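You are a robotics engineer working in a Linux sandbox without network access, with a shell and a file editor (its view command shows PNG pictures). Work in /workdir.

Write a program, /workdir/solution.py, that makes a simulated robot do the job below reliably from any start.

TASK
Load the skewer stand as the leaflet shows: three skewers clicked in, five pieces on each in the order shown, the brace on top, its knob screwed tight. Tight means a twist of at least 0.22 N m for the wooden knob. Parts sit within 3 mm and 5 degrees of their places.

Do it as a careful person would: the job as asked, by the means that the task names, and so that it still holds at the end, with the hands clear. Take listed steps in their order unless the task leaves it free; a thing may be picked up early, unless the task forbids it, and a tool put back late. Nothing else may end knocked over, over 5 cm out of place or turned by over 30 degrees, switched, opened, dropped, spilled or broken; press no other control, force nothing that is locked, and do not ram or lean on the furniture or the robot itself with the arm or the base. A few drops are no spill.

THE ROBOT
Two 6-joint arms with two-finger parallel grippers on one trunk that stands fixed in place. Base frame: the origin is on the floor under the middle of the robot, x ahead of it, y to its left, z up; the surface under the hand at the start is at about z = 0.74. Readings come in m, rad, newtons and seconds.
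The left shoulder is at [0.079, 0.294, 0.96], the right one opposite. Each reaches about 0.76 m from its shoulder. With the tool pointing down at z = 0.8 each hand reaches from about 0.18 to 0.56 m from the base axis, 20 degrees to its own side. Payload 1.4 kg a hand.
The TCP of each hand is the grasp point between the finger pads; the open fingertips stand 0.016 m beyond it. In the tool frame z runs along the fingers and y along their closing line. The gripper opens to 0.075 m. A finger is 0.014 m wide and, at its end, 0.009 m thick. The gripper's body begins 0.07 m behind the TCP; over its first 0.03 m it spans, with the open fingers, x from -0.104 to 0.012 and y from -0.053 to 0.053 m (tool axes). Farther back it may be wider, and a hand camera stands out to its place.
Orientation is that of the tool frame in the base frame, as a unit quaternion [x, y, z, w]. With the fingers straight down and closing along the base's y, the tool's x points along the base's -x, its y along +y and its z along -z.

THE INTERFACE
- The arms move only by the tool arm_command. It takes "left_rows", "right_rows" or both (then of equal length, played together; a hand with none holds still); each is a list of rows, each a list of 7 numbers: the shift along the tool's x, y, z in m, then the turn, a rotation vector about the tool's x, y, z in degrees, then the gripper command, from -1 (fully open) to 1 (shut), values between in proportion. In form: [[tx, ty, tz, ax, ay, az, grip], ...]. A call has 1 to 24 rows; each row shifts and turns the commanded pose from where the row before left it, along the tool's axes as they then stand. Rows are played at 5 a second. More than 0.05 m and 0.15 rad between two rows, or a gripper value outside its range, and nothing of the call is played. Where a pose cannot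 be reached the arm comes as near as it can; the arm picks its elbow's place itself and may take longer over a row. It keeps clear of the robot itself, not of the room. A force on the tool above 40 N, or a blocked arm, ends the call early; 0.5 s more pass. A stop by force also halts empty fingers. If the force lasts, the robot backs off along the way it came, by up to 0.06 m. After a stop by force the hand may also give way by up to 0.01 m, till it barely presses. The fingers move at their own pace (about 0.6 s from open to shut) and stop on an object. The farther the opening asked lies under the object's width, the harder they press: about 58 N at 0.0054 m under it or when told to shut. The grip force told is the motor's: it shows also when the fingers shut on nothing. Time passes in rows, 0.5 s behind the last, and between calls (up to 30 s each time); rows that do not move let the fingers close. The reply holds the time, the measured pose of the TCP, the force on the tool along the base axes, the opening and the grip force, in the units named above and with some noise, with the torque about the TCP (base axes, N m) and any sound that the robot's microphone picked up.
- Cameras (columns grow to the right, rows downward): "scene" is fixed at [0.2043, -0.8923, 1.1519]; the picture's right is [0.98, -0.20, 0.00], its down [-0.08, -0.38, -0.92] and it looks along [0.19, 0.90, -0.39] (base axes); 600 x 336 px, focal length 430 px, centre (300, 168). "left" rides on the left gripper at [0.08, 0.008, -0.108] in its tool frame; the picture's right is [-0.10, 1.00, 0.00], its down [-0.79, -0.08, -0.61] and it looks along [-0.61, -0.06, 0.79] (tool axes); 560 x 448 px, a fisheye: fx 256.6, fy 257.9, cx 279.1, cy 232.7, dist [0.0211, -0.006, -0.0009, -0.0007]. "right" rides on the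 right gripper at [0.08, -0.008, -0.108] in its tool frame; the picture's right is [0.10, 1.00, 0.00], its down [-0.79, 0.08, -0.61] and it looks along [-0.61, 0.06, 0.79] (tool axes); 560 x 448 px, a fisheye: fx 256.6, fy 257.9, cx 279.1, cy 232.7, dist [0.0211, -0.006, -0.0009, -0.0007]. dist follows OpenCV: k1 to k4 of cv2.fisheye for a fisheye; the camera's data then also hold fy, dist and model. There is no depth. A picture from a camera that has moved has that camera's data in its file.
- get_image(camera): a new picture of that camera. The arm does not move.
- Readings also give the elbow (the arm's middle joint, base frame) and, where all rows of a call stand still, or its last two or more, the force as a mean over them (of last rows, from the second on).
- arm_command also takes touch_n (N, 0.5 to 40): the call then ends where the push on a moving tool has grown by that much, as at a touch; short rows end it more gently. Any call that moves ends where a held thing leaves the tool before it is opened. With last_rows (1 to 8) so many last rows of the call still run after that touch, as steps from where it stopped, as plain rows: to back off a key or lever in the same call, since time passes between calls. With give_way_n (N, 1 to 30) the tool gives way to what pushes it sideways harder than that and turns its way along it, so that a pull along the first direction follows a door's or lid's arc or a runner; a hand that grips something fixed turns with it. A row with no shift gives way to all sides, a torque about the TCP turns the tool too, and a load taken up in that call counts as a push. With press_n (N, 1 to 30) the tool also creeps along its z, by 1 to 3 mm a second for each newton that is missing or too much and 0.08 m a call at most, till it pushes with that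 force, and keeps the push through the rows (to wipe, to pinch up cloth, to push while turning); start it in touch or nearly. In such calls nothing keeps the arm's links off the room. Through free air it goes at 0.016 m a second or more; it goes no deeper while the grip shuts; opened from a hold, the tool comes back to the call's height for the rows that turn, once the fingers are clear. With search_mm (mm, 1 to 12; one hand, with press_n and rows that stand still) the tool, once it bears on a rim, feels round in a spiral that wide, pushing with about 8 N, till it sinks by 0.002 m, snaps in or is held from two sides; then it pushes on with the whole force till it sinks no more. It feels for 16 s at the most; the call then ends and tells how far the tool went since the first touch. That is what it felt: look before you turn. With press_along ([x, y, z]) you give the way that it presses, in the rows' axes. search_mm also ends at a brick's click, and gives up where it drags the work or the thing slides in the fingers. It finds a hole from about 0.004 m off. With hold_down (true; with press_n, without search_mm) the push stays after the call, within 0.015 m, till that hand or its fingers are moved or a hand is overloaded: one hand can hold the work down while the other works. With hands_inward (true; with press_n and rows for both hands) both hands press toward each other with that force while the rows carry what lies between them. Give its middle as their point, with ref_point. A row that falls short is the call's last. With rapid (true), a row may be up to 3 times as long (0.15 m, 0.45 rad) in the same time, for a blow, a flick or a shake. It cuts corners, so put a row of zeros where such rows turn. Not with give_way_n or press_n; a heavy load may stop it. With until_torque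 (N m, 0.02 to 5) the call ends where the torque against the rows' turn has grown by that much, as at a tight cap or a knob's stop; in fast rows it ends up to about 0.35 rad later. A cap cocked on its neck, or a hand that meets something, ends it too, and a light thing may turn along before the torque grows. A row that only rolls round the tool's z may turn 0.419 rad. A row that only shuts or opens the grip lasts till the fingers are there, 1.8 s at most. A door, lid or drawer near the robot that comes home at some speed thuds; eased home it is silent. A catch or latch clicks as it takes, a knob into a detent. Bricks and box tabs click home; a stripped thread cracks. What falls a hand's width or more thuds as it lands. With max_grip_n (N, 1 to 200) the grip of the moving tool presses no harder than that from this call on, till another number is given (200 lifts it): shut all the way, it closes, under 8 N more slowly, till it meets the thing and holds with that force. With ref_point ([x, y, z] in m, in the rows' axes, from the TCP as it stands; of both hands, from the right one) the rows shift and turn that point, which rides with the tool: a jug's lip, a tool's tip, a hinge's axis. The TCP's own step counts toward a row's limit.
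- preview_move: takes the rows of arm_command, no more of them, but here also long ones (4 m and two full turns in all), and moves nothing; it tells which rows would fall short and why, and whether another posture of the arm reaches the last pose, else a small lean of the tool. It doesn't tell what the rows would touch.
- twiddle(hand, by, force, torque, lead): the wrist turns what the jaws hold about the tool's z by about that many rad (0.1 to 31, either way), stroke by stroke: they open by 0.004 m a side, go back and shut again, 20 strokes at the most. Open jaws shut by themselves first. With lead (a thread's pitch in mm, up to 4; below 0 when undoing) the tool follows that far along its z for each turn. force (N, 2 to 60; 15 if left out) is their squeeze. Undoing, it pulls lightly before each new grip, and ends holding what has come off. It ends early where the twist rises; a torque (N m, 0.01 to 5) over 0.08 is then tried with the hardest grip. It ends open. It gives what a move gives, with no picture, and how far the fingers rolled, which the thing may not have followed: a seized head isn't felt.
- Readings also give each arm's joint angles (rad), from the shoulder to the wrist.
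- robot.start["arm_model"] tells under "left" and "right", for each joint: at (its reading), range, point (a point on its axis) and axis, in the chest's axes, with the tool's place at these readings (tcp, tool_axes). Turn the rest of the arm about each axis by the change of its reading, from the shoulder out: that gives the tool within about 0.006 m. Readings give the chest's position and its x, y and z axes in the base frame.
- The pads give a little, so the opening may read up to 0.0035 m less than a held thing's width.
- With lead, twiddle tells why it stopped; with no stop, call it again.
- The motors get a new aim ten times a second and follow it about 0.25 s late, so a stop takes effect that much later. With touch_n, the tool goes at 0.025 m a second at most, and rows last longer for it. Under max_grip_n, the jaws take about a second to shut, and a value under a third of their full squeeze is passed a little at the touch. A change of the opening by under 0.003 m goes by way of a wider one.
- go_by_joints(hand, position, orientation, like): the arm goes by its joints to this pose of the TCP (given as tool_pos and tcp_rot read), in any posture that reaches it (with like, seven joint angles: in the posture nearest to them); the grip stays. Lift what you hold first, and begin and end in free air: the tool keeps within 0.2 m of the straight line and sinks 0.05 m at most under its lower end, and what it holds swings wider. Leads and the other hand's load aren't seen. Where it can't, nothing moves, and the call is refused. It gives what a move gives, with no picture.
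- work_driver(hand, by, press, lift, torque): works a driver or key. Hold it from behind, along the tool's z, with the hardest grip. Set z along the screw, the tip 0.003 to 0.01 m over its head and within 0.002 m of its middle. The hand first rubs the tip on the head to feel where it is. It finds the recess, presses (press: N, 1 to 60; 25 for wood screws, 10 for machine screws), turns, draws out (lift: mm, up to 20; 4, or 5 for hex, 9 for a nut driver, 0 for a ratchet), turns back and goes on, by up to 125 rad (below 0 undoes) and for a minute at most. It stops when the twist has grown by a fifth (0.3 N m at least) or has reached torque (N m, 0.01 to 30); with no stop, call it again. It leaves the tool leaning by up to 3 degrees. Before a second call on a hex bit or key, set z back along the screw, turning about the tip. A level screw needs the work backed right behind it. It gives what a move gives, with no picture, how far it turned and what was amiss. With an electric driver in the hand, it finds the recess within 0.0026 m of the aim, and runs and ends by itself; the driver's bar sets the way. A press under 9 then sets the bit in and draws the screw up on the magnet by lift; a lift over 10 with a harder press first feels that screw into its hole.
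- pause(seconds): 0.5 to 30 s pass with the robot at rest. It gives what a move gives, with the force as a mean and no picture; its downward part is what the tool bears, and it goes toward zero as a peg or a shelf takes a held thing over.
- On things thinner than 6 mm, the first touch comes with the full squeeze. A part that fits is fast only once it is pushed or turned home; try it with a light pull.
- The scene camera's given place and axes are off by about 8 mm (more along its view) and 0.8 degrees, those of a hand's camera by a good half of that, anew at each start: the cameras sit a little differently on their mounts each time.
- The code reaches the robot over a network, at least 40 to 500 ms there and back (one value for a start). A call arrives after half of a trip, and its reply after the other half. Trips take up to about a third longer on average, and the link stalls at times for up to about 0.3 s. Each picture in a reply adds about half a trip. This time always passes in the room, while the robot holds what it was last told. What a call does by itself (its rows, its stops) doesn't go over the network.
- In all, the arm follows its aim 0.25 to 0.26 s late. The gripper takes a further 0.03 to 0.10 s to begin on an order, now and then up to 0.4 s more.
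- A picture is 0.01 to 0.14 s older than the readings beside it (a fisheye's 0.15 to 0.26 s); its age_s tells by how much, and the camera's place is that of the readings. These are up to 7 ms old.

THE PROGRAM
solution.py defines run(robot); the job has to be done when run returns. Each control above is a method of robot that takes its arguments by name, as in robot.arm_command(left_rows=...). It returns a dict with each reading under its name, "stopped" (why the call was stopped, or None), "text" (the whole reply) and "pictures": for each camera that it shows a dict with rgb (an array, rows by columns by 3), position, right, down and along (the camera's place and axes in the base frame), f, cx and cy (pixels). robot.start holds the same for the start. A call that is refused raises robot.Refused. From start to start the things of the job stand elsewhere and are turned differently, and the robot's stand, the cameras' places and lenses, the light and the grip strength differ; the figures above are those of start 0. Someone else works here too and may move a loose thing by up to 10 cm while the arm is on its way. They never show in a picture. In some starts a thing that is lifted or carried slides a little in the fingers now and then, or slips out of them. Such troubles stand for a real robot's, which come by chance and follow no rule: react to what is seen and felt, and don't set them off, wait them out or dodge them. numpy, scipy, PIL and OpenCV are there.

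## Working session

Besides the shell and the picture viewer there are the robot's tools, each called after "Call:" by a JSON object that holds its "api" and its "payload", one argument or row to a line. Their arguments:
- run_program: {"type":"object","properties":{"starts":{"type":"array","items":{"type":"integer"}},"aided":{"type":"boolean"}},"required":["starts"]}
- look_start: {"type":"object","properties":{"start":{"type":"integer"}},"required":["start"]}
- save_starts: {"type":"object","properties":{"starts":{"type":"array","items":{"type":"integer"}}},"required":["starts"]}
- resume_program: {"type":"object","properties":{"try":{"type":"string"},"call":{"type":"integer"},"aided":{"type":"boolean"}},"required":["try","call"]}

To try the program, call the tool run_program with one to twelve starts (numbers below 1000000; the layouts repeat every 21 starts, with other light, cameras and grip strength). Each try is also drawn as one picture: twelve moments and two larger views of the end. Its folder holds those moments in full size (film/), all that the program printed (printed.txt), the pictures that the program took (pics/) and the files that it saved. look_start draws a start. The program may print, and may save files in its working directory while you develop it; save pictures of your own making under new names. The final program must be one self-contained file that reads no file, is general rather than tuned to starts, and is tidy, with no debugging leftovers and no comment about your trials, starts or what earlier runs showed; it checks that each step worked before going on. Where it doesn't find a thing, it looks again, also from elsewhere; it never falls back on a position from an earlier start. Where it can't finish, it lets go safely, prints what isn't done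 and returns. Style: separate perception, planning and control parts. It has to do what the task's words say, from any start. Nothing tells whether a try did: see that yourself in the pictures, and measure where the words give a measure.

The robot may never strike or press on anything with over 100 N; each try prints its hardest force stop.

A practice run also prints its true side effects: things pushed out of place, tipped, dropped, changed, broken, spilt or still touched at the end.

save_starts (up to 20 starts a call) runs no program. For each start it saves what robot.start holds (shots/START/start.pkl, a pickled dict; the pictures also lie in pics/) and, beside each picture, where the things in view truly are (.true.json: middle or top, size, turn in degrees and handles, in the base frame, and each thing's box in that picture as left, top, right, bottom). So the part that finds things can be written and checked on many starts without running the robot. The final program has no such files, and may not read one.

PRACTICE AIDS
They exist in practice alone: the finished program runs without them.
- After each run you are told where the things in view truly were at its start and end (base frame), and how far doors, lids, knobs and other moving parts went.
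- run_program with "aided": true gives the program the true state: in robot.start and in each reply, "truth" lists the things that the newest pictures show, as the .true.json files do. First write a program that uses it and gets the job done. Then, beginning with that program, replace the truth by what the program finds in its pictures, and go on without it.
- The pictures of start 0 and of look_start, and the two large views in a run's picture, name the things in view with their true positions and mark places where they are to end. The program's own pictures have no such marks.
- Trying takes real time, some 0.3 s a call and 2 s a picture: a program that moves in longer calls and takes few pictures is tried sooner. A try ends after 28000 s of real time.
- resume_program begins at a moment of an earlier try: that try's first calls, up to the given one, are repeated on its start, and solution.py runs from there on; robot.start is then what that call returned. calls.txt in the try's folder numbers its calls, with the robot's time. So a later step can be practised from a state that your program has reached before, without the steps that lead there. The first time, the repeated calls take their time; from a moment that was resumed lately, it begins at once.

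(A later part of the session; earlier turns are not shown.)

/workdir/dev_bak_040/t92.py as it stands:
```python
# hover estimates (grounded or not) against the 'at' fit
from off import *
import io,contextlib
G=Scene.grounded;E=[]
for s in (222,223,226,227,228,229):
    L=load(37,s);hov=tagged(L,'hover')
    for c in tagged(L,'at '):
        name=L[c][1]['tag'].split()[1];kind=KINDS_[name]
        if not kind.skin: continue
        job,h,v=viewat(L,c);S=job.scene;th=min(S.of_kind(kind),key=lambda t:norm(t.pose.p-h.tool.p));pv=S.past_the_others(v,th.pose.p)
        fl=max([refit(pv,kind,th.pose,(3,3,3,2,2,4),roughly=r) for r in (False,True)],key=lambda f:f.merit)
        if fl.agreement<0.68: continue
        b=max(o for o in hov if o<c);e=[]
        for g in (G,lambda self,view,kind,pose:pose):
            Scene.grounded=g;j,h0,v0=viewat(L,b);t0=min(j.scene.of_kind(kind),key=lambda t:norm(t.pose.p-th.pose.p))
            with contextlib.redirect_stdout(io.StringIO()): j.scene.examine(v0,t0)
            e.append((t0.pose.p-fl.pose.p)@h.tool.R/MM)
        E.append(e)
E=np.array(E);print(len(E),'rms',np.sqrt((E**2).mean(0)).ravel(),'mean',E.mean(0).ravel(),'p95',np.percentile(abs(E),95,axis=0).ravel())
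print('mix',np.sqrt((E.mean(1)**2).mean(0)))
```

```bash
cd /workdir/dev; cat m7_job.py
```

```text
# ======================================================================================
# The job
# ======================================================================================

# Hand, place, azimuth and tilt (degrees) of the poses from which the table is surveyed.
LOOKOUTS = [("left", 0.28, 0.26, 1.0, -10, 0), ("right", 0.30, -0.40, 0.99, 0, 0), ("right", 0.44, -0.34, 0.98, 20, 12),
            ("right", 0.42, -0.12, 0.99, 45, 15), ("right", 0.30, -0.17, 1.0, 15, 0), ("right", 0.27, -0.27, 0.90, 35, 10),
            ("right", 0.27, -0.42, 0.99, -15, 0), ("left", 0.46, 0.22, 0.98, -10, 15), ("left", 0.48, 0.20, 0.87, -30, 25),
            ("left", 0.31, 0.14, 0.87, -40, 12), ("left", 0.30, 0.10, 0.99, -40, 10), ("left", 0.40, 0.0, 0.99, -45, 22)]
# Changes of the joint angles by which further rounds see the table from elsewhere.
VARIATIONS = np.array([[0, 0, 0, 0, 0, 0], [0.12, -0.05, 0, -0.2, 0, 0.15], [-0.12, -0.1, -0.1, 0.1, 0, -0.15]])
PARKS = {"left": Pose([0.28, 0.36, 0.99], leaning(0.0, 0.0)), "right": Pose([0.27, -0.42, 0.99], leaning(-15 * DEG, 0.0))}

# How a kind is handled: the grip force, how exactly it is aimed, how far aside it is tried next,
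# the force that counts as a touch, and how far beyond its place it is pushed.
Handling = collections.namedtuple("Handling", "grip tolerance aside touch push")
HANDLING = {**{kind: Handling(25, 1.2 * MM, 3 * MM, 9, 0) for kind in PIECES},
            SKEWER: Handling(200, 0.8 * MM, 2.5 * MM, 15, 15 * MM),
            BRACE: Handling(200, 0.6 * MM, 1.2 * MM, 8, 5 * MM),
            KNOB: Handling(200, 0.6 * MM, 1.6 * MM, 8, 4 * MM)}
CLEARANCE = 7 * MM
PITCH = 1.25 * MM
TIGHT = 0.33
PATIENCE = 20
# What the fits raise when a picture shows nothing of what they expect.
MISREADINGS = (ValueError, IndexError, ArithmeticError, cv2.error)


class Setback(Exception):
    """A step that didn't work and has to be begun anew."""


class Surprise(Setback):
    """A setback after which the whole table has to be looked over again."""


class Job:
    def __init__(self, robot):
        readings = dict(robot.start)
        self.robot = robot  #DEV
        self.hands = {side: Hand(robot, side, readings) for side in ("left", "right")}
        self.kins = {side: hand.kin for side, hand in self.hands.items()}
        self.lookouts = [(self.hands[side], self.kins[side].inverse(Pose(place, leaning(azimuth * DEG, tilt * DEG)))[0])
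                         for side, *place, azimuth, tilt in LOOKOUTS]
        self.variations = itertools.cycle(VARIATIONS)
        self.scene, self.tight, self.knocks, self.blanks = None, False, 0, 0

    # ---- The steps in their order ----

    def work(self):
        self.survey()
        self.load_stand()

    def load_stand(self):
        tries = collections.Counter()
        while not self.tight:
            kind = self.scene.next_kind or KNOB
            tries[kind] += 1
            if tries[kind] > PATIENCE:
                raise Setback(f"no headway with the {kind.name}")
            if self.blanks > len(VARIATIONS):
                raise Setback(f"no {kind.name} is to be had")
            if self.knocks > 2:
                raise Setback("something unseen is in the way")
            try:
                self.advance()
            except Setback as setback:
                print(f"Setback with the {kind.name}: {setback}")
                self.recover(isinstance(setback, Surprise))
            except MISREADINGS as fault:
                import traceback; traceback.print_exc()  #DEV
                print(f"Lost track of the {kind.name}: {fault}")
                self.recover(True)

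    def advance(self):
        """Moves one thing, as a rule onto the stand; when all are there, tightens the knob."""
        scene, kind = self.scene, self.scene.next_kind
        hand = next((hand for hand in self.hands.values() if hand.load), None)
        transfer = homing(self.kins, {side: hand.kin for side, hand in self.hands.items() if not hand.load}, scene)
        if transfer:
            self.carry_stand(self.hands[transfer.side], transfer)
        elif hand:
            hand.retries += 1
            again = hand.load.kind is SKEWER and hand.retries % 3
            self.bring(hand, open_goals(scene, kind) if again else table_goals(scene, hand.load.kind))
        elif kind is None:
            self.tighten()
        else:
            transfer = next_transfer(self.kins, scene, kind)
            self.blanks = 0 if transfer else self.blanks + 1
            if transfer is None:
                raise Surprise("there is no way to take it" if scene.of_kind(kind) else "it isn't to be seen")
            print('[%d %.0fs]' % (self.robot.n, self.hands['left'].readings['clock']), transfer.thing.kind.name, transfer.side, transfer.thing.pose.p / MM, 'to', transfer.end.p / MM, 'cost %.2f' % transfer.cost, 'tilt %.0f hold %.0f' % (angle_between(transfer.grasp.axis, -UP) / DEG, np.arcsin(-transfer.hold.R[2, 0]) / DEG))  #DEV
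            self.pick(self.hands[transfer.side], transfer)
            self.bring(self.hands[transfer.side], [transfer.goal])

    def recover(self, look_round):
        """Gets the hands clear after a setback, and forgets a load that has gone."""
        for hand in self.hands.values():
            if hand.load and not hand.grips(hand.load.kind):
                hand.load, look_round = None, True
            for _ in range(6):
                if min(Obstacles(self.scene).arm_gaps(hand.kin, hand.q, hand.spheres())) < 0.01:
                    hand.line(hand.tool.shifted(0.025 * UP), touch_n=15)
        if look_round:
            self.search()

    def finish(self):
        """Puts down whatever is still held and takes the hands away."""
        for hand in self.hands.values():
            with contextlib.suppress(Setback):
                if hand.load:
                    self.bring(hand, table_goals(self.scene, hand.load.kind))
            with contextlib.suppress(Setback):
                self.park(hand)

    def not_done(self):
        if self.scene is None:
            return ["everything"]
        lacking = [f"{self.scene.lacking(kind)} x {kind.name}" for kind in WANTED if self.scene.lacking(kind)]
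        return lacking + ["tightening the knob"] * (not self.tight)

    # ---- Looking ----

    def survey(self):
        """Looks the table over with both hands, and from that finds the cameras' and the arms' errors and the scene."""
        for rounds_left, variation in zip((2, 1, 0), VARIATIONS):
            views = []
            for hand, posture in self.lookouts:
                hand.kin.error = 0 * hand.kin.error
                hand.through([posture + variation / 3])
                views.append(hand.look())
            for hand in self.hands.values():
                own = [view for view in views if view.kin is hand.kin]
                hand.mount = fit_mount(own)
                for view in own:
                    view.remount(hand.mount)
            stand, boards, steady = calibrate(views)
            if len(boards) == len(BOARD_SIZES) and (steady or not rounds_left):
                self.scene = Scene(views, stand, boards)
                print('survey', self.robot.n, 'stand', stand.p / MM, {k.name: len(self.scene.of_kind(k)) for k in WANTED})  #DEV
                return
        raise Setback("the stand and the boards weren't found")

    def search(self):
        """Looks the table over again, each time from other places, and finds the stand and all loose things anew."""
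        views, variation = [], next(self.variations)
        for hand, posture in sorted(self.lookouts, key=lambda lookout: lookout[0].side):
            with contextlib.suppress(Setback):
                hand.opening = hand.opening if hand.load else hand.WIDEST
                self.travel(hand, self.clear_posture(hand, posture + variation))
                self.robot.tag = 'search'  #DEV
                views.append(hand.past_the_load(hand.look()))
        if views:
            self.scene.renew(views)
        print('search', self.robot.n, len(views), {k.name: len(self.scene.of_kind(k)) for k in WANTED})  #DEV

    def clear_posture(self, hand, posture):
        """The posture, or one a little higher at which the hand is well clear of everything."""
        postures, room = hand.kin.readings_for(hand.kin.true_pose(posture).shifted(np.outer([0, 0.03, 0.06], UP)))
        clear = (room > 0.03) & (np.min(Obstacles(self.scene).arm_gaps(hand.kin, postures, hand.spheres()), 0) > 0.025)
        if not clear.any():
            raise Setback("there is no room to look from there")
        return postures[clear.argmax()]

    def see_stand(self, hand, view):
        stand = self.scene.stand_in(hand.past_the_load(view))
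        if stand is None:
            raise Surprise("the stand doesn't show as it should")
        return stand

    def see_load(self, hand, view):
        """Updates how the load sits in the jaws."""
        self.check(hand)
        fit = fit_in_hand(self.scene.past_the_post(view, hand.foot) if hand.load.kind is SKEWER else view, hand.load)
        print('    in hand', (view.tool.inverse().point(fit.pose.p) - hand.load.taken.p) / MM, fit.x[3:] / DEG, 'agree %.2f' % fit.agreement)  #DEV
        if fit.agreement > (0.5 if hand.load.kind is SKEWER else 0.25):
            hand.load.pose = view.tool.inverse() @ fit.pose

    # ---- Moving ----

    def check(self, hand, stopped=None):
        if hand.load and not hand.grips(hand.load.kind):
            raise Surprise("it slipped out of the jaws")
        if stopped and "passed its limit" in stopped:
            self.knocks += 1
            raise Surprise(stopped)
        if stopped:
            raise Setback(stopped)

    def move(self, hand, posture):
        for margin in (0.028, 0.016, 0.008):
            way = route(hand.kin, hand.q, posture, Obstacles(self.scene), hand.spheres(), margin)
            if way is not None:
                return self.check(hand, hand.through(way, 1.5 * margin))
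        raise Setback("no free way")

    def park(self, hand):
        if norm(hand.tool.p - PARKS[hand.side].p) > 0.03:
            self.move(hand, hand.kin.readings_for(PARKS[hand.side])[0])

    def travel(self, hand, posture):
        """Moves a hand through free air, with the other one out of the way."""
        for other in self.hands.values():
            if other is not hand:
                self.park(other)
        self.move(hand, posture)

    # ---- Taking ----

    def pick(self, hand, transfer):
        scene, thing, kind = self.scene, transfer.thing, transfer.thing.kind
        thing.pose = kind.like(thing.pose, transfer.grasp @ transfer.hold.inverse())
        hold = thing.pose.inverse() @ transfer.grasp
        hand.opening = kind.opening
        scene.tried.append(transfer.grasp)
        self.travel(hand, hand.kin.readings_for(backed_off(transfer.grasp, HOVER))[0])
        self.robot.tag = 'hover ' + kind.name  #DEV
        view = hand.look()
        scene.update(view)
        seen = thing in scene.loose and scene.examine(view, thing)
        if thing not in scene.loose:
            raise Setback("it isn't where it was")
        grasp = thing.pose @ hold
        moved = norm(grasp.p - transfer.grasp.p) > 0.015 or angle_between(grasp.axis, transfer.grasp.axis) > 15 * DEG
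        if moved or np.isinf(grasping(hand.kin, Obstacles(scene, [thing]), kind, grasp[None], -LEAST)[0]):
            raise Setback("it lies otherwise than it seemed")
        seen = self.reach(hand, Thing(kind, seen), hold)
        held = hand.tool.inverse() @ seen
        hand.jaws(0, max_grip_n=HANDLING[kind].grip)
        print('    gap %.1f' % (hand.gap / MM), 'held', (held.p - hold.inverse().p) / MM)  #DEV
        if not hand.grips(kind):
            hand.jaws(kind.opening)
            hand.line(backed_off(hand.tool, HOVER))
            raise Setback("the jaws missed it")
        hand.load, hand.retries = Load(kind, squared(kind, held, hand.gap), bumped=not thing.in_holder), 0
        scene.loose.remove(thing)
        self.check(hand, hand.line(hand.tool.shifted(LIFT * UP)))

    def reach(self, hand, thing, hold):
        """Brings the open jaws round a thing, and returns its pose as seen from there.

        If they are stopped, it tries once more with their wide side farther from the table.
        """
        kind, pose, spread = thing.kind, thing.pose, (2, 2, 1, 1, 1, 1) if thing.in_holder else (2.5, 2.5, 2.5, 1.5, 1.5, 3)
        for hold in (hold, hold @ Pose([3 * MM, 0, 0])):
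            grasp = pose @ hold
            self.check(hand, hand.line(backed_off(grasp, 0.022)))
            hand.centre(grasp)
            hand.close_in(grasp)
            self.robot.tag = 'at ' + kind.name  #DEV
            view = self.scene.past_the_others(hand.look(), pose.p)
            fit = max((refit(view, kind, pose, spread, roughly=roughly) for roughly in (False, True)), key=lambda fit: fit.merit)
            pose = fit.pose if fit.agreement > 0.4 else pose
            grasp = pose @ hold
            print('    at', fit.x[:3] / MM, fit.x[3:] / DEG, 'agree %.2f' % fit.agreement, 'short', hand.short_of(grasp) / MM)  #DEV
            if hand.short_of(grasp)[2] < 9 * MM:
                hand.centre(grasp)
                if abs(hand.short_of(grasp)[2]) > 3 * MM:
                    hand.close_in(grasp)
                    hand.centre(grasp)
                if np.all(abs(hand.short_of(grasp)) < np.array([4, 6, 6]) * MM):
                    return pose
        hand.line(backed_off(hand.tool, HOVER))
        raise Setback("the jaws don't get round it")

    def carry_stand(self, hand, transfer):
        """Lifts the stand by its stud and sets it down at the transfer's end."""
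        print('[%d] carry stand' % self.robot.n, hand.side, self.scene.stand.p / MM, 'to', transfer.end.p / MM, 'turn %.0f' % (turn_vector(transfer.end.R @ self.scene.stand.R.T)[2] / DEG), 'cost %.2f' % transfer.cost, 'tilt %.0f' % (angle_between(transfer.grasp.axis, -UP) / DEG))  #DEV
        hand.opening = STUD.opening
        self.scene.tried.append(transfer.grasp)
        self.travel(hand, hand.kin.readings_for(backed_off(transfer.grasp, HOVER))[0])
        self.robot.tag = 'hover stud'  #DEV
        stand = self.see_stand(hand, hand.look())
        hand.line(stand @ transfer.hold, touch_n=12)
        hand.centre(stand @ transfer.hold)
        hand.jaws(0, max_grip_n=200)
        print('    gap %.1f' % (hand.gap / MM), 'err', (hand.tool.p - (stand @ transfer.hold).p) / MM, hand.read('contact_force'))  #DEV
        if hand.grips(STUD):
            carry = transfer.end @ self.scene.stand.inverse()
            first, last = hand.tool, carry @ hand.tool
            for stop in (first.shifted(LIFT * UP), last.shifted(LIFT * UP), last):
                hand.line(stop, touching=True)
                print('    carried', (hand.tool.p - stop.p) / MM, hand.read('contact_force'), 'gap %.1f' % (hand.gap / MM))  #DEV
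            self.scene = self.scene.with_stand_at(transfer.end)
        hand.jaws(STUD.opening)
        hand.line(backed_off(hand.tool, 0.04))
        self.search()

    # ---- Placing ----

    def bring(self, hand, goals):
        """Takes the load to the best of the goals and leaves it there."""
        kind, obstacles, hold = hand.load.kind, Obstacles(self.scene), hand.load.pose.inverse()
        for least in (LEAST, -2 * LEAST):
            options = [(*(column[0] for column in placing(hand.kin, obstacles, kind, hold[None], goal, least)), goal)
                       for goal in goals]
            first, last, cost, goal = min(options, key=lambda option: option[2], default=(None, None, np.inf, None))
            if np.isfinite(cost):
                break
        else:
            raise Setback("it can't be put there as it is held")
        self.travel(hand, hand.kin.readings_for(first @ hold)[0])
        if goal.seat is None:
            self.set_down(hand, last)
        else:
            self.fit_on(hand, goal, (last.p - (self.scene.stand @ goal.seat).p)[2])

    def let_go(self, hand):
        kind, hand.load = hand.load.kind, None
        hand.jaws(kind.opening)
        self.check(hand, hand.line(backed_off(hand.tool, 0.04)))

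    def set_down(self, hand, pose):
        kind = hand.load.kind
        self.robot.tag = 'set down ' + kind.name  #DEV
        self.see_load(hand, hand.look())
        for _ in range(2):
            if (hand.tool @ hand.load.pose).p[2] > pose.p[2] + 4 * MM:
                hand.line(pose.shifted(-3 * MM * UP) @ hand.load.pose.inverse(), touching=True, touch_n=8)
        self.check(hand)
        print('    set down', ((hand.tool @ hand.load.pose).p - pose.p) / MM)  #DEV
        self.scene.loose.append(Thing(kind, rested(kind, pose)))
        self.let_go(hand)

    def align(self, hand, goal, aside):
        """Sets the load's foot over its mate, or by aside (away from the camera, to its right) beside it; returns that place."""
        kind = hand.load.kind
        tolerance = HANDLING[kind].tolerance
        for _ in range(5):
            self.robot.tag = 'over ' + kind.name  #DEV
            view = hand.look()
            self.see_load(hand, view)
            if kind not in PIECES and hand.load.askew:
                hand.load = Load(kind, hand.load.pose, bumped=True)
                raise Setback("it sits askew in the jaws")
            seat = self.see_stand(hand, view) @ goal.seat
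            ahead = unit((hand.foot - view.pose.p) * [1, 1, 0])
            mouth = seat.point((goal.mouth - goal.seat.p[2]) * UP) + aside @ [ahead, np.cross(ahead, UP)]
            pose, miss = hand.tool @ hand.load.pose, mouth - hand.foot_at(hand.dipped(mouth[2]))
            yaw = bearing(seat.R[:, 0]) if kind is BRACE else None
            print('    miss', miss[:2] / MM, 'height %.1f lean %.1f' % ((hand.foot - mouth)[2] / MM, angle_between(pose.axis, UP) / DEG))  #DEV
            lean = angle_between(pose.axis, UP) > (5 if kind in PIECES else 3) * DEG
            if lean or hand.foot[2] - mouth[2] > 16 * MM or norm(miss[:2]) > 7 * MM:
                if hand.foot[2] < mouth[2] + 2 * MM:
                    hand.line(hand.tool.shifted((mouth[2] + CLEARANCE - hand.foot[2]) * UP))
                R = turn_onto(pose.axis, UP) @ pose.R
                R = R if yaw is None else about(2, wrap(yaw - bearing(R[:, 0]), kind.symmetry)) @ R
                self.check(hand, hand.line(Pose(mouth + CLEARANCE * UP - kind.foot, R) @ hand.load.pose.inverse()))
                hand.aim_at(mouth, 2 * tolerance, yaw)
            else:
                hand.aim_at(mouth, tolerance, yaw)
                if norm(miss[:2]) < 4 * tolerance:
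                    break
        return mouth

    def fit_on(self, hand, goal, rise):
        """Puts the load on its mate, lets go of it at rise above its seat, and sees that it is there."""
        scene, kind = self.scene, hand.load.kind
        depth = goal.mouth - goal.seat.p[2] - kind.foot[2] - rise
        for aside in np.array([(0, 0), (0, 0), (1, 0), (-1, 0), (0, 1), (0, -1), (2, 0), (-2, 0)]) * HANDLING[kind].aside:
            mouth = self.align(hand, goal, aside)
            entered = self.enter(hand, mouth, depth)
            self.check(hand)
            if entered:
                break
            hand.load = Load(kind, hand.load.pose, bumped=True)
            hand.relax()
            hand.line(hand.tool.shifted((mouth[2] + CLEARANCE + 3 * MM - hand.foot[2]) * UP))
        else:
            raise Setback("it doesn't go on")
        thing = Thing(kind, goal.seat.shifted(rise * UP * (kind is KNOB)))
        scene.fitted.append(thing)
        hand.heard = ""
        self.let_go(hand)
        self.robot.tag = 'done ' + kind.name  #DEV
        if "pop" in hand.heard or not scene.shows(hand.look(), thing):
            scene.fitted.remove(thing)
            if not kind.skin:
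                scene.loose.append(Thing(kind, scene.stand @ thing.pose))
            raise Surprise("it didn't stay in its place")

    def enter(self, hand, mouth, depth):
        """Lowers the load onto its mate; returns whether it went on. Friction in the arm may feign a touch."""
        kind, handling = hand.load.kind, HANDLING[hand.load.kind]
        hand.heard = ""
        hand.dip(mouth[2] - 6 * MM, touching=True)
        print('    dipped %.1f' % ((mouth[2] - hand.foot[2]) / MM), 'off', (hand.foot - mouth)[:2] / MM, 'F', hand.read('contact_force'))  #DEV
        if kind is KNOB:
            return self.start_thread(hand, mouth)
        if kind is SKEWER and hand.foot[2] > mouth[2] and hand.read("contact_force")[2] > 3.5:
            return False
        reached = -np.inf
        for _ in range(4):
            before, force = reached, handling.touch * (1.7 if reached > 7 * MM else 1)
            reached = hand.lower(mouth, depth + handling.push, force)
            if self.is_home(hand, reached - depth) or reached < before + 1.5 * MM:
                break
        threaded = kind in PIECES and reached > kind.height + 4 * MM
        return (threaded or self.is_home(hand, reached - depth)) and norm((hand.foot - mouth)[:2]) < 0.01

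    @staticmethod
    def is_home(hand, beyond):
        if hand.load.kind is SKEWER:
            return "snap" in hand.heard or "click" in hand.heard
        return beyond > (-8 * MM if hand.load.kind in PIECES else -3.5 * MM)

    def start_thread(self, hand, mouth):
        """Turns the knob under a light push; returns whether it has sunk onto the stud."""
        before, tool = hand.foot[2], hand.tool.shifted(mouth - (LEAD_IN + 3 * MM) * UP - hand.foot)
        hand.spin(tool, mouth, -110 * DEG, touching=True)
        after = hand.foot[2]
        print('    thread: below mouth %.1f then %.1f' % ((mouth[2] - before) / MM, (mouth[2] - after) / MM), hand.read('contact_force'))  #DEV
        if mouth[2] - after > (3 * MM if before - after > 3.5 * MM else 4.5 * MM):
            return True
        hand.relax()
        stopped = hand.line(hand.tool.shifted(0.012 * UP), touching=True)
        print('    pulled %.1f' % ((hand.foot[2] - after) / MM), hand.read('contact_force'))  #DEV
        if hand.foot[2] - after < 4.5 * MM and not stopped:
            hand.line(hand.tool.shifted(-MM * UP), touching=True)
            return True
        hand.spin(hand.tool, mouth, 110 * DEG)
        return False

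    # ---- Tightening ----

    def tighten(self):
        """Screws the knob down stroke by stroke, and measures the twist that it bears."""
        scene, knob = self.scene, self.scene.fitted[-1]
        planned = (scene.stand @ knob.pose).p
        stroke = best_stroke(self.kins, scene, planned)
        if stroke is None:
            raise Setback("no hand can turn it")
        hand, first, angle = self.hands[stroke[0]], *stroke[1:]
        hand.opening = KNOB.opening
        self.travel(hand, hand.kin.readings_for(first.shifted(0.02 * UP))[0])
        self.robot.tag = 'tighten'  #DEV
        view = hand.look()
        centre = (self.see_stand(hand, view) @ knob.pose).p
        first = first.shifted(centre - planned)
        print('[%d] tighten' % self.robot.n, hand.side, 'angle %.2f tilt %.0f' % (angle, angle_between(first.axis, -UP) / DEG), centre / MM)  #DEV
        self.check(hand, hand.line(first))
        for _ in range(int(44 / angle) + 1):
            hand.jaws(0, max_grip_n=200)
            if not hand.grips(KNOB):
                scene.fitted.remove(knob)
                break
            sink = np.clip(knob.pose.p[2] + KNOB.foot[2] - BRACE_TOP, 0, PITCH * angle / (2 * np.pi))
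            stopped = hand.spin(first, centre, -angle, sink, touching=True, until_torque=0.3)
            print('    stroke', (hand.tool.p - TABLE * UP) / MM, 'F', hand.read('contact_force'), 'M', hand.read('moment'))  #DEV
            first, knob.pose = first.shifted(-sink * UP), knob.pose.shifted(-sink * UP)
            self.tight = bool(stopped) and hand.wind_up(centre, TIGHT) > TIGHT
            if self.tight:
                hand.spin(hand.tool, centre, 0.005)
                break
            hand.jaws(KNOB.opening)
            back = (bearing(first.R[:, 1]) - bearing(hand.tool.R[:, 1]) + 0.3) % (2 * np.pi) - 0.3
            hand.spin(Pose(centre, about(2, -back)) @ first.shifted(-centre), centre, back, stride=0.04)
        hand.jaws(KNOB.opening)
        hand.line(hand.tool.shifted(0.025 * UP))
        self.robot.tag = 'tight'  #DEV
        hand.look()  #DEV
        if not self.tight:
            raise (Surprise if scene.lacking(KNOB) else Setback)("it doesn't get tight")


def run(robot):
    job = Job(robot)
    try:
        job.work()
    except (Setback, robot.Refused, *MISREADINGS) as trouble:
        import traceback; traceback.print_exc()  #DEV
        print(f"Giving up: {trouble}")
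    if job.scene:
        job.finish()
    print("Not done: " + ", ".join(job.not_done()) if job.not_done() else "The stand is loaded and its knob is tight.")
```

```bash
cd /workdir/dev; cat m3_view.py; cat t92.py; cat off.py
```

```text
# ======================================================================================
# Perception: pictures, outlines and model fitting
# ======================================================================================

IMAGE_RADIUS = 270
ANCHOR = np.array([-1.5, 0, 10]) * MM
FINGER_OUTLINE = np.array([[-31.1, 0.7, -13.4], [-17.9, -0.3, 1.0], [-5.7, -0.7, 12.3], [-4.1, -0.7, 14.0],
                           [4.8, -0.5, 14.0], [6.3, 1.5, 15.6], [5.3, 5.4, -1.3], [5.7, 7.0, -11.6],
                           [5.2, 16.6, -33.7]]) * MM
FINGER_ROOT = np.array([[-75, 0, -52], [5, 0, -45], [5, 28, -55]]) * MM


def sample(image, uv):
    flat = np.asarray(uv, np.float32).reshape(-1, 2)
    pad = -len(flat) % 256
    grid = np.pad(flat, ((0, pad), (0, 0))).reshape(-1, 256, 2)
    values = cv2.remap(image, grid, None, cv2.INTER_LINEAR).reshape((-1,) + image.shape[2:])
    return values[:len(flat)].reshape(np.shape(uv)[:-1] + image.shape[2:])


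def blank(mask, rim):
    rim = rim.round().astype(np.int32)
    cv2.fillPoly(mask, [rim], 0)
    cv2.polylines(mask, [rim], True, 0, 3)


def camera_pose(picture):
    axes = np.transpose([picture["right"], picture["down"], picture["along"]])
    return Pose(picture["position"], nearest_rotation(axes))


class View:
    """One fisheye picture of a hand camera: its optics, its pose and its colour classes."""

    def __init__(self, picture, kin, q, mount, gap):
        self.image = np.asarray(picture["rgb"], np.float32)
        self.focal = np.array([picture["f"], picture["fy"]])
        self.centre = np.array([picture["cx"], picture["cy"]])
        self.bend = np.r_[picture["dist"][::-1], 1.0]
        self.kin, self.q, self.gap = kin, q, gap
        grey = self.image[385:445, 230:330].mean((0, 1))
        level = np.log(cv2.GaussianBlur(self.image, (0, 0), 0.7) + 3) - np.log(grey + 3)
        red, yellow = level[..., 0] - level[..., 1], level[..., 1] - level[..., 2] - 0.02
        self.hue, self.chroma, self.light = np.arctan2(yellow, red) / DEG, np.hypot(red, yellow), level.mean(2)
        self.classes = {}
        self.remount(mount)

    def remount(self, mount):
        self.mount, self.pose = mount, self.kin.true_pose(self.q) @ mount
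        self.free = self._past_the_gripper()

    def _past_the_gripper(self):
        free = np.zeros(self.light.shape, np.uint8)
        cv2.circle(free, tuple(int(c) for c in self.centre), IMAGE_RADIUS, 1, -1)
        free[:3], free[338:] = 0, 0
        for side in (-1, 1):
            finger = (np.vstack([FINGER_OUTLINE, FINGER_ROOT]) + [0, self.gap / 2, 0]) * [1, side, 1]
            blank(free, cv2.convexHull(self.pixels(self.mount.inverse().points(finger)).astype(np.float32)))
        return free.astype(np.float32)

    def without(self, bodies):
        """This view, with whatever the convex bodies cover left out."""
        view = copy.copy(self)
        view.free = self.free.copy()
        for body in bodies:
            rim = silhouette(self, Pose(np.zeros(3)), body)[1]
            if norm(rim - self.centre).min() < IMAGE_RADIUS:
                blank(view.free, rim)
        return view

    @property
    def tool(self):
        return self.pose @ self.mount.inverse()

    def pixels(self, local):
        off_axis = norm(local[..., :2]) + 1e-12
        angle = np.arctan2(off_axis, local[..., 2])
        radius = angle * np.polyval(self.bend, np.minimum(angle, 1.3) ** 2)
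        return local[..., :2] * (radius / off_axis)[..., None] * self.focal + self.centre

    def project(self, points):
        return self.pixels((np.asarray(points) - self.pose.p) @ self.pose.R)

    def rays(self, uv):
        flat = (np.asarray(uv, float) - self.centre) / self.focal
        angle = radius = norm(flat) + 1e-12
        for _ in range(5):
            angle = radius / np.polyval(self.bend, angle ** 2)
        local = np.concatenate([flat * (np.sin(angle) / radius)[..., None], np.cos(angle)[..., None]], -1)
        return local @ self.pose.R.T

    def on_level(self, uv, height):
        """Where the rays through uv meet the level plane at height."""
        rays, eye = self.rays(uv), self.pose.p
        return eye + rays * ((height - eye[2]) / np.minimum(rays[..., 2], -0.02))[..., None]

    def sees(self, points):
        return sample(self.free, self.project(points)) > 0.99

    def at(self, name, points):
        return sample(self.colour(name), self.project(points))

    def colour(self, name):
        """How much each pixel looks like the named material, from 0 to 1."""
        if name not in self.classes:
            self.classes[name] = MATERIALS[name](self).astype(np.float32)
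        return self.classes[name]

    def tinted(self, hues, chromas):
        return ramp(self.hue, *hues[:2]) * ramp(self.hue, *hues[:1:-1]) * ramp(self.chroma, *chromas)

    def skin(self, pixels):
        """The hue and the chroma of the patch that the pixels span, apart from where it is dazzling or glossy."""
        hull = cv2.fillConvexPoly(np.zeros_like(self.free), cv2.convexHull(pixels.astype(np.int32)), 1)
        inside = hull * self.free > 0
        if not inside.any():
            return np.nan, np.nan
        peak = self.image[inside].max(1)
        return np.median(self.hue[inside][peak <= max(250, np.percentile(peak, 15))]), np.percentile(self.chroma[inside], 80)

    def blobs(self, name, least=12):
        """The pixels of each patch of a material."""
        mask = (self.colour(name) * self.free > 0.5).astype(np.uint8)
        count, labels, stats, _ = cv2.connectedComponentsWithStats(mask, connectivity=4)
        return [np.argwhere(labels[y:y + h, x:x + w] == i)[:, ::-1] + [x, y]
                for i, (x, y, w, h, area) in enumerate(stats) if i and area >= least]


def light_wood(view):
    """The wooden board has the table's hue, but is more golden than the table, even in a glare."""
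    wooden = view.tinted((38, 45, 64, 72), (0.1, 0.14))
    golden = np.log(np.maximum(view.chroma * np.sin(view.hue * DEG), 0.01)) + 0.5 * view.light
    return wooden * ramp(golden - np.median(np.r_[golden[wooden * view.free > 0.5], 0]), 0.14, 0.32)


def streak(view):
    """Thin, bright and colourless, as a skewer is unless it stands upright."""
    shine = (view.light - 1.5 * view.chroma).astype(np.float32)
    ridge = cv2.morphologyEx(shine, cv2.MORPH_TOPHAT, cv2.getStructuringElement(cv2.MORPH_ELLIPSE, (15, 15)))
    return ramp(ridge, 0.15, 0.4) * ramp(view.chroma, 0.25, 0.13)


MATERIALS = {
    "streak": streak,
    "onion": lambda v: v.tinted((-80, -60, -8, 4), (0.10, 0.2)),
    "pork": lambda v: v.tinted((-5, 5, 28, 38), (0.12, 0.22)) * ramp(v.chroma, 0.56, 0.44),
    "sausage": lambda v: v.tinted((-5, 5, 30, 40), (0.28, 0.42)),
    "meat": lambda v: v.tinted((-5, 5, 30, 40), (0.06, 0.14)),
    "pickle": lambda v: v.tinted((78, 86, 115, 130), (0.22, 0.42)),
    "pineapple": lambda v: v.tinted((60, 68, 84, 90), (0.3, 0.55)),
    "brass": lambda v: v.tinted((50, 62, 86, 95), (0.3, 0.7)),
    "dark": lambda v: ramp(v.chroma, 0.24, 0.12) * ramp(v.light, 0.55, 0.3),
    "steel": lambda v: ramp(v.chroma, 0.25, 0.13) * ramp(v.light, -0.1, 0.2),
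    "white": lambda v: ramp(v.chroma, 0.24, 0.16) * ramp(v.light, 0.6, 0.9),
    "wood": light_wood,
    "table": lambda v: v.tinted((32, 40, 62, 70), (0.14, 0.23)),
    "knob": lambda v: v.tinted((22, 28, 42, 47), (0.3, 0.4)),
    "shade": lambda v: -v.light,
}


def lathe(*profile, corners=36):
    """Points on a body of revolution given as (radius, height) pairs in mm."""
    circle = heading(np.arange(corners) * 2 * np.pi / corners)
    return np.vstack([radius * circle + height * UP for radius, height in profile]) * MM


def slab(length, width, corner, *profile):
    """Points on a box with rounded corners; profile gives (inset, height) pairs, all in mm."""
    angles = (np.arange(4)[:, None] + np.linspace(0, 1, 7)).ravel() * np.pi / 2
    centres = np.repeat([[1, 1, 0], [-1, 1, 0], [-1, -1, 0], [1, -1, 0]], 7, 0) * [length / 2 - corner,
                                                                                width / 2 - corner, 0]
    return np.vstack([centres + (corner - inset) * heading(angles) + height * UP for inset, height in profile]) * MM


# A convex part of a thing. Only its outline above floor counts; with no material, any edge will do.
Part = collections.namedtuple("Part", "material body floor", defaults=[-1.0])


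def silhouette(view, pose, body, spacing=3.0):
    """Evenly spaced points of a convex body on its outline, their pixels and outward normals."""
    eye = pose.inverse() @ view.pose
    sight = body - eye.p
    along = unit(sight.mean(0))
    across = unit(np.cross(along, eye.R[:, 1]))
    flat = sight @ np.stack([across, np.cross(along, across)], 1) / np.maximum(sight @ along, 1e-3)[:, None]
    first = body[cv2.convexHull((flat * 1000).astype(np.float32), returnPoints=False)[:, 0]]
    loop = np.vstack([first, first[:1]])
    into_camera = eye.inverse()
    run = np.r_[0, np.cumsum(norm(np.diff(view.pixels(into_camera.points(loop)), axis=0)) + 1e-9)]
    at = np.linspace(0, run[-1], int(np.clip(run[-1] / spacing, 16, 140)), endpoint=False) + 1e-3
    points, ahead = (np.stack([np.interp(s, run, c) for c in loop.T], 1) for s in (at, at + 0.01))
    uv = view.pixels(into_camera.points(points))
    normal = unit((view.pixels(into_camera.points(ahead)) - uv)[:, ::-1] * [1, -1])
    return points, uv, normal * np.sign(np.sum(normal * (uv - uv.mean(0))))


def find_edges(view, material, uv, normal, reach):
    """Where the material ends along each normal, to a fraction of a pixel, and whether it does."""
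    steps = np.arange(-reach - 3, reach + 3.01, 0.5)
    line = uv[:, None] + normal[:, None] * steps[:, None]
    k = np.arange(6, len(steps) - 6)
    if material:
        total = np.cumsum(np.pad(sample(view.colour(material), line), ((0, 0), (1, 0))), 1)
        drop = (total[:, k] - total[:, k - 6] - total[:, k + 7] + total[:, k + 1]) / 6
    else:
        level = np.log(sample(view.image, line) + 20)
        drop = np.tanh(2.5 * norm(level[:, k - 2] - level[:, k + 2]))
    best = np.argmax(drop - 0.25 * (steps[k] / reach) ** 2, 1)
    found, offset = drop[np.arange(len(uv)), best] > 0.3, steps[k][best]
    for _ in range(2):
        across = offset[:, None] + np.arange(-3, 3.01, 0.5)
        rgb = sample(view.image, uv[:, None] + normal[:, None] * across[..., None])
        inner, outer = rgb[:, :3].mean(1), rgb[:, -3:].mean(1)
        contrast = np.sum((inner - outer) ** 2, 1) + 1e-6
        share = np.einsum("nsc,nc->ns", rgb[:, 2:-2] - outer[:, None], inner - outer) / contrast[:, None]
        offset = offset + np.clip(np.clip(share, 0, 1).sum(1) * 0.5 - 2.25, -1, 1) * (contrast > 100)
    return uv + normal * offset[:, None], found


def trace(view, pose, parts, reach):
    """Matches a thing's outline to the picture: its points, their edges, normals and which were found."""
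    outlines = [silhouette(view, pose, part.body) for part in parts]
    heights = [part.body.mean(0) @ pose.R[2] for part in parts]
    matches = []
    for part, height, (points, uv, normal) in zip(parts, heights, outlines):
        shown = (sample(view.free, uv + 1.5 * normal) > 0.99) & (points[:, 2] > part.floor)
        for other, above, (_, rim, _) in zip(parts, heights, outlines):
            if other is not part and (above > height or other.material and other.material == part.material):
                rim = rim.astype(np.float32)
                shown &= [cv2.pointPolygonTest(rim, tuple(map(float, p)), False) < 0 for p in uv + 2 * normal]
        edge, found = find_edges(view, part.material, uv, normal, reach)
        matches.append((points[shown], edge[shown], normal[shown], found[shown]))
    return [np.concatenate(column) for column in zip(*matches)]


def agreement(view, pose, part):
    """The share of a part's outline that lies on edges."""
    points, edge, normal, found = trace(view, pose, [part], 2)
    misses = np.sum((view.project(pose.points(points)) - edge) * normal, 1)[found]
    return np.sum(np.exp(-(misses / 1.2) ** 2)) / max(len(found), 12)


def descend(misses, x, reach, edges):
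    """Robust Gauss-Newton steps on x, whose prior is the unit normal; the first misses are in pixels."""
    for softness in (reach, reach / 2, reach / 4):
        miss = misses(x)
        slope = np.stack([misses(x + step) - miss for step in np.eye(len(x)) * 1e-4], 1) * 1e4
        weight = np.ones(len(miss))
        weight[:edges] = 1 / (1 + (miss[:edges] / softness) ** 2) / max(0.6, reach / 3) ** 2
        information = slope.T @ (slope * weight[:, None]) + np.eye(len(x))
        x = x - np.linalg.solve(information, slope.T @ (weight * miss) + x)
    return x, information


class Fit:
    """The parameters x of place(x) that lay a thing's outline on its edges in the views.

    spread is how far x is expected to lie from zero. support counts the outline points that lie on
    edges, agreement is their share of those in sight, and doubt the standard deviation of x.
    """

    def __init__(self, views, parts, place, spread, reaches=(5, 3, 2), start=0.0):
        spread = np.asarray(spread, float)
        scaled = start / spread
        for reach in reaches:
            matches = [trace(view, place(scaled * spread), parts, reach) for view in views]
            found = np.concatenate([match[3] for match in matches])

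            def misses(y):
                pose = place(y * spread)
                return np.concatenate([np.sum((view.project(pose.points(points)) - edge) * normal, 1)
                                       for view, (points, edge, normal, _) in zip(views, matches)])[found]

            scaled, information = descend(misses, scaled, reach, found.sum())
        self.x, self.pose = scaled * spread, place(scaled * spread)
        self.support = float(np.sum(np.exp(-(misses(scaled) / 1.2) ** 2)))
        self.agreement = self.support / max(len(found), 12)
        self.doubt = np.sqrt(np.diag(np.linalg.inv(information))) * spread


def fit_pose(views, parts, pose, spread, reaches=(5, 3, 2)):
    """Fits a thing near pose; spread is (level shift, height, tilt, turn about the vertical)."""
    return Fit(views, parts, pose.nudged, np.array(spread)[[0, 0, 1, 2, 2, 3]], reaches)


def track(view, parts, pose, frame, spread, glossy, roughly):
    """Refits a thing close to the camera; spread is how far it may have shifted and turned in frame.

    Its colour tells roughly where it is across the line of sight. Gloss breaks up colours, so its size, which
    tells the distance, is taken from plain edges, and so is the tilt of a glossy thing. The fit's merit
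    also counts how much of the outline lies where the colour ends.
    """
    def place(x):
        return frame @ Pose(x[:3], turn(x[3:])) @ frame.inverse() @ pose

    coloured, start = parts[:1] + [part for part in parts[1:] if part.material], 0.0
    if roughly:
        sight = np.r_[unit(pose.p - view.pose.p) @ frame.R, 0, 0, 0]
        across = np.eye(6) - np.outer(sight, sight)
        start = across @ Fit([view], coloured, lambda x: place(across @ x),
                             np.r_[[5 * MM] * 3, [0.1 * DEG] * 2 if glossy else spread[3:5], spread[5]], (10, 4)).x
    fit = Fit([view], [part._replace(material=None) for part in parts], place, spread, (4, 3, 2, 2)[roughly:], start)
    found = trace(view, fit.pose, coloured, 2)[3]
    bordered = found.sum() / max(len(found), 12)
    fit.agreement, fit.merit = min(fit.agreement, 2 * bordered), fit.agreement + 0.3 * bordered
    return fit


def fit_mount(views):
    """Where the camera truly sits on the hand, from the outline of the open fingers."""
    counts = [5, 6, 4, 1, 1, 5, 4, 7]
    rim = np.array([(a + (b - a) * (i + 0.5) / n, b - a)
                    for a, b, n in zip(FINGER_OUTLINE, FINGER_OUTLINE[1:], counts) for i in range(n)])
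    view, mirror = views[0], np.array([1, -1, 1])
    points = rim[:, 0] + [0, view.gap / 2, 0]
    points = view.mount.inverse().points(np.vstack([points, points * mirror]))
    ahead = points + 0.01 * np.vstack([rim[:, 1], -rim[:, 1] * mirror]) @ view.mount.R
    normal = unit((view.pixels(ahead) - view.pixels(points))[:, ::-1] * [1, -1])
    shifts = np.mgrid[-12:13, -12:13, -21:22:3].reshape(3, -1).T * MM
    uv = view.pixels(points - shifts[:, None])
    score = sum(np.clip(sample(v.light, uv + 1.5 * normal) - sample(v.light, uv - 1.5 * normal), -0.1, 0.3).mean(1)
                for v in views)
    shift = shifts[score.argmax()]
    for reach in (3, 2):
        edges = [find_edges(v, "shade", view.pixels(points - shift), normal, reach) for v in views]
        shift = least_squares(lambda s: np.concatenate([np.sum((view.pixels(points - s) - edge) * normal, 1)[found]
                                                        for edge, found in edges]),
                              shift, loss="cauchy", f_scale=0.5, x_scale=MM).x
    return Pose(view.mount.point(shift), view.mount.R)

from off import *
import sys
# skewer pictures: hover / at / over, with the pose held after each
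r,s=int(sys.argv[1]),int(sys.argv[2]);log=load(r,s);ims=[];lab=[]
for c in eval(sys.argv[3]):
    job,h,v=viewat(log,c);items=[]
    after=dec(log[min(c+1,len(log)-1)][1]['snap']);ld=after['hands'][h.side]['load']
    poses=[v.tool@ld.pose] if ld else [t.pose for t in after['scene']['loose'] if t.kind is SKEWER]
    v.image=255*(v.image/255)**0.8
    for p in poses: items+=[(silhouette(v,p,q.body,6)[1],(255,0,0)) for q in SKEWER.PROFILE]
    im=cv2.resize(v.image.astype(np.uint8),None,fx=1.5,fy=1.5,interpolation=cv2.INTER_CUBIC)
    for uv,col in items:
        for u in uv:
            if np.all(abs(u)<3000): cv2.circle(im,(int((u[0]+.5)*1.5),int((u[1]+.5)*1.5)),1,col,-1)
    ims.append(im[:600,130:710]);lab.append('%d %s'%(c,log[c][1]['tag']))
sheet(ims,'a',3,lab)
# offline job from a log: job=offline(log, call)
from lib import *
exec(compile(open('/workdir/dev/rec.py').read(),'rec.py','exec'))
class Fake:
    def __init__(s,log): s.start=log[0][2]; s.tag=''
def offline(log,call):
    job=Job(Fake(log));readings=job.hands['left'].readings
    for n,k,r in log[1:call+1]:
        if 'clock' in r: readings.update(r)
    restore(job,log[call+1][1]['snap']);return job
def viewat(log,call):
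    """job state just before picture call `call`, and its view"""
    job=offline(log,call-1);n,k,r=log[call];h=job.hands[k['camera']]
    return job,h,View(r['pictures'][k['camera']],h.kin,h.q,h.mount,h.gap)
def tagged(log,word): return [i for i,(n,k,r) in enumerate(log) if n=='get_image' and k.get('tag','').startswith(word)]
np.set_printoptions(suppress=True,precision=3,linewidth=200)
enc,dec=_enc,_dec
def cached(s):
    import pickle
    d,e=pickle.load(open('/workdir/dev/cache/scene_%d.pkl'%s,'rb'));S=Scene.__new__(Scene);S.__dict__={'tried':[],**_dec(d)};S.__dict__.setdefault('table',on_table([S.stand.p[0]+0.12,-0.035]))
    K,M=setup(load(7,0))
    for k in K: K[k].error=e[k]
    return K,S
def survey_views(log):
    first=min(i for i,(n,k,r) in enumerate(log) if k.get('snap') and k['snap']['scene'])
    job=offline(log,first);V=[]
    for c in [i for i,(n,k,r) in enumerate(log) if n=='get_image' and i<first][-12:]:
        n,k,r=log[c];h=job.hands[k['camera']]
        V.append(View(r['pictures'][k['camera']],h.kin,k['snap']['hands'][k['camera']]['q'],h.mount,0.075))
    return job,V
FULL=[(33,46),(33,211),(33,213),(33,218),(31,46),(31,57),(31,62),(20,44),(20,56),(20,53),(18,0),(18,7)]
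def searches(log):
    """lists of picture calls, one for each search"""
    out=[]
    for c in tagged(log,'search'):
        if out and c-out[-1][-1]<8 and not (log[c][1]['camera']=='left' and log[out[-1][-1]][1]['camera']=='right'): out[-1].append(c)
        else: out.append([c])
    return out
def search_views(log,calls):
    V=[]
    for c in calls:
        job,h,v=viewat(log,c);V.append(h.past_the_load(v))
    for v in V: v.kin=job.kins['left' if v.kin.base[1]>0 else 'right']
    return job,V
def cached_search(r,s,i,log=None):
    log=log or load(r,s);job,V=search_views(log,searches(log)[i])
    P,d=pickle.load(open('/workdir/dev/cache/search_%d_%d_%d.pkl'%(r,s,i),'rb'));job.scene.__dict__.update(dec(d))
    for v,p in zip(V,P): v.pose=Pose(*p)
    return job,V
```

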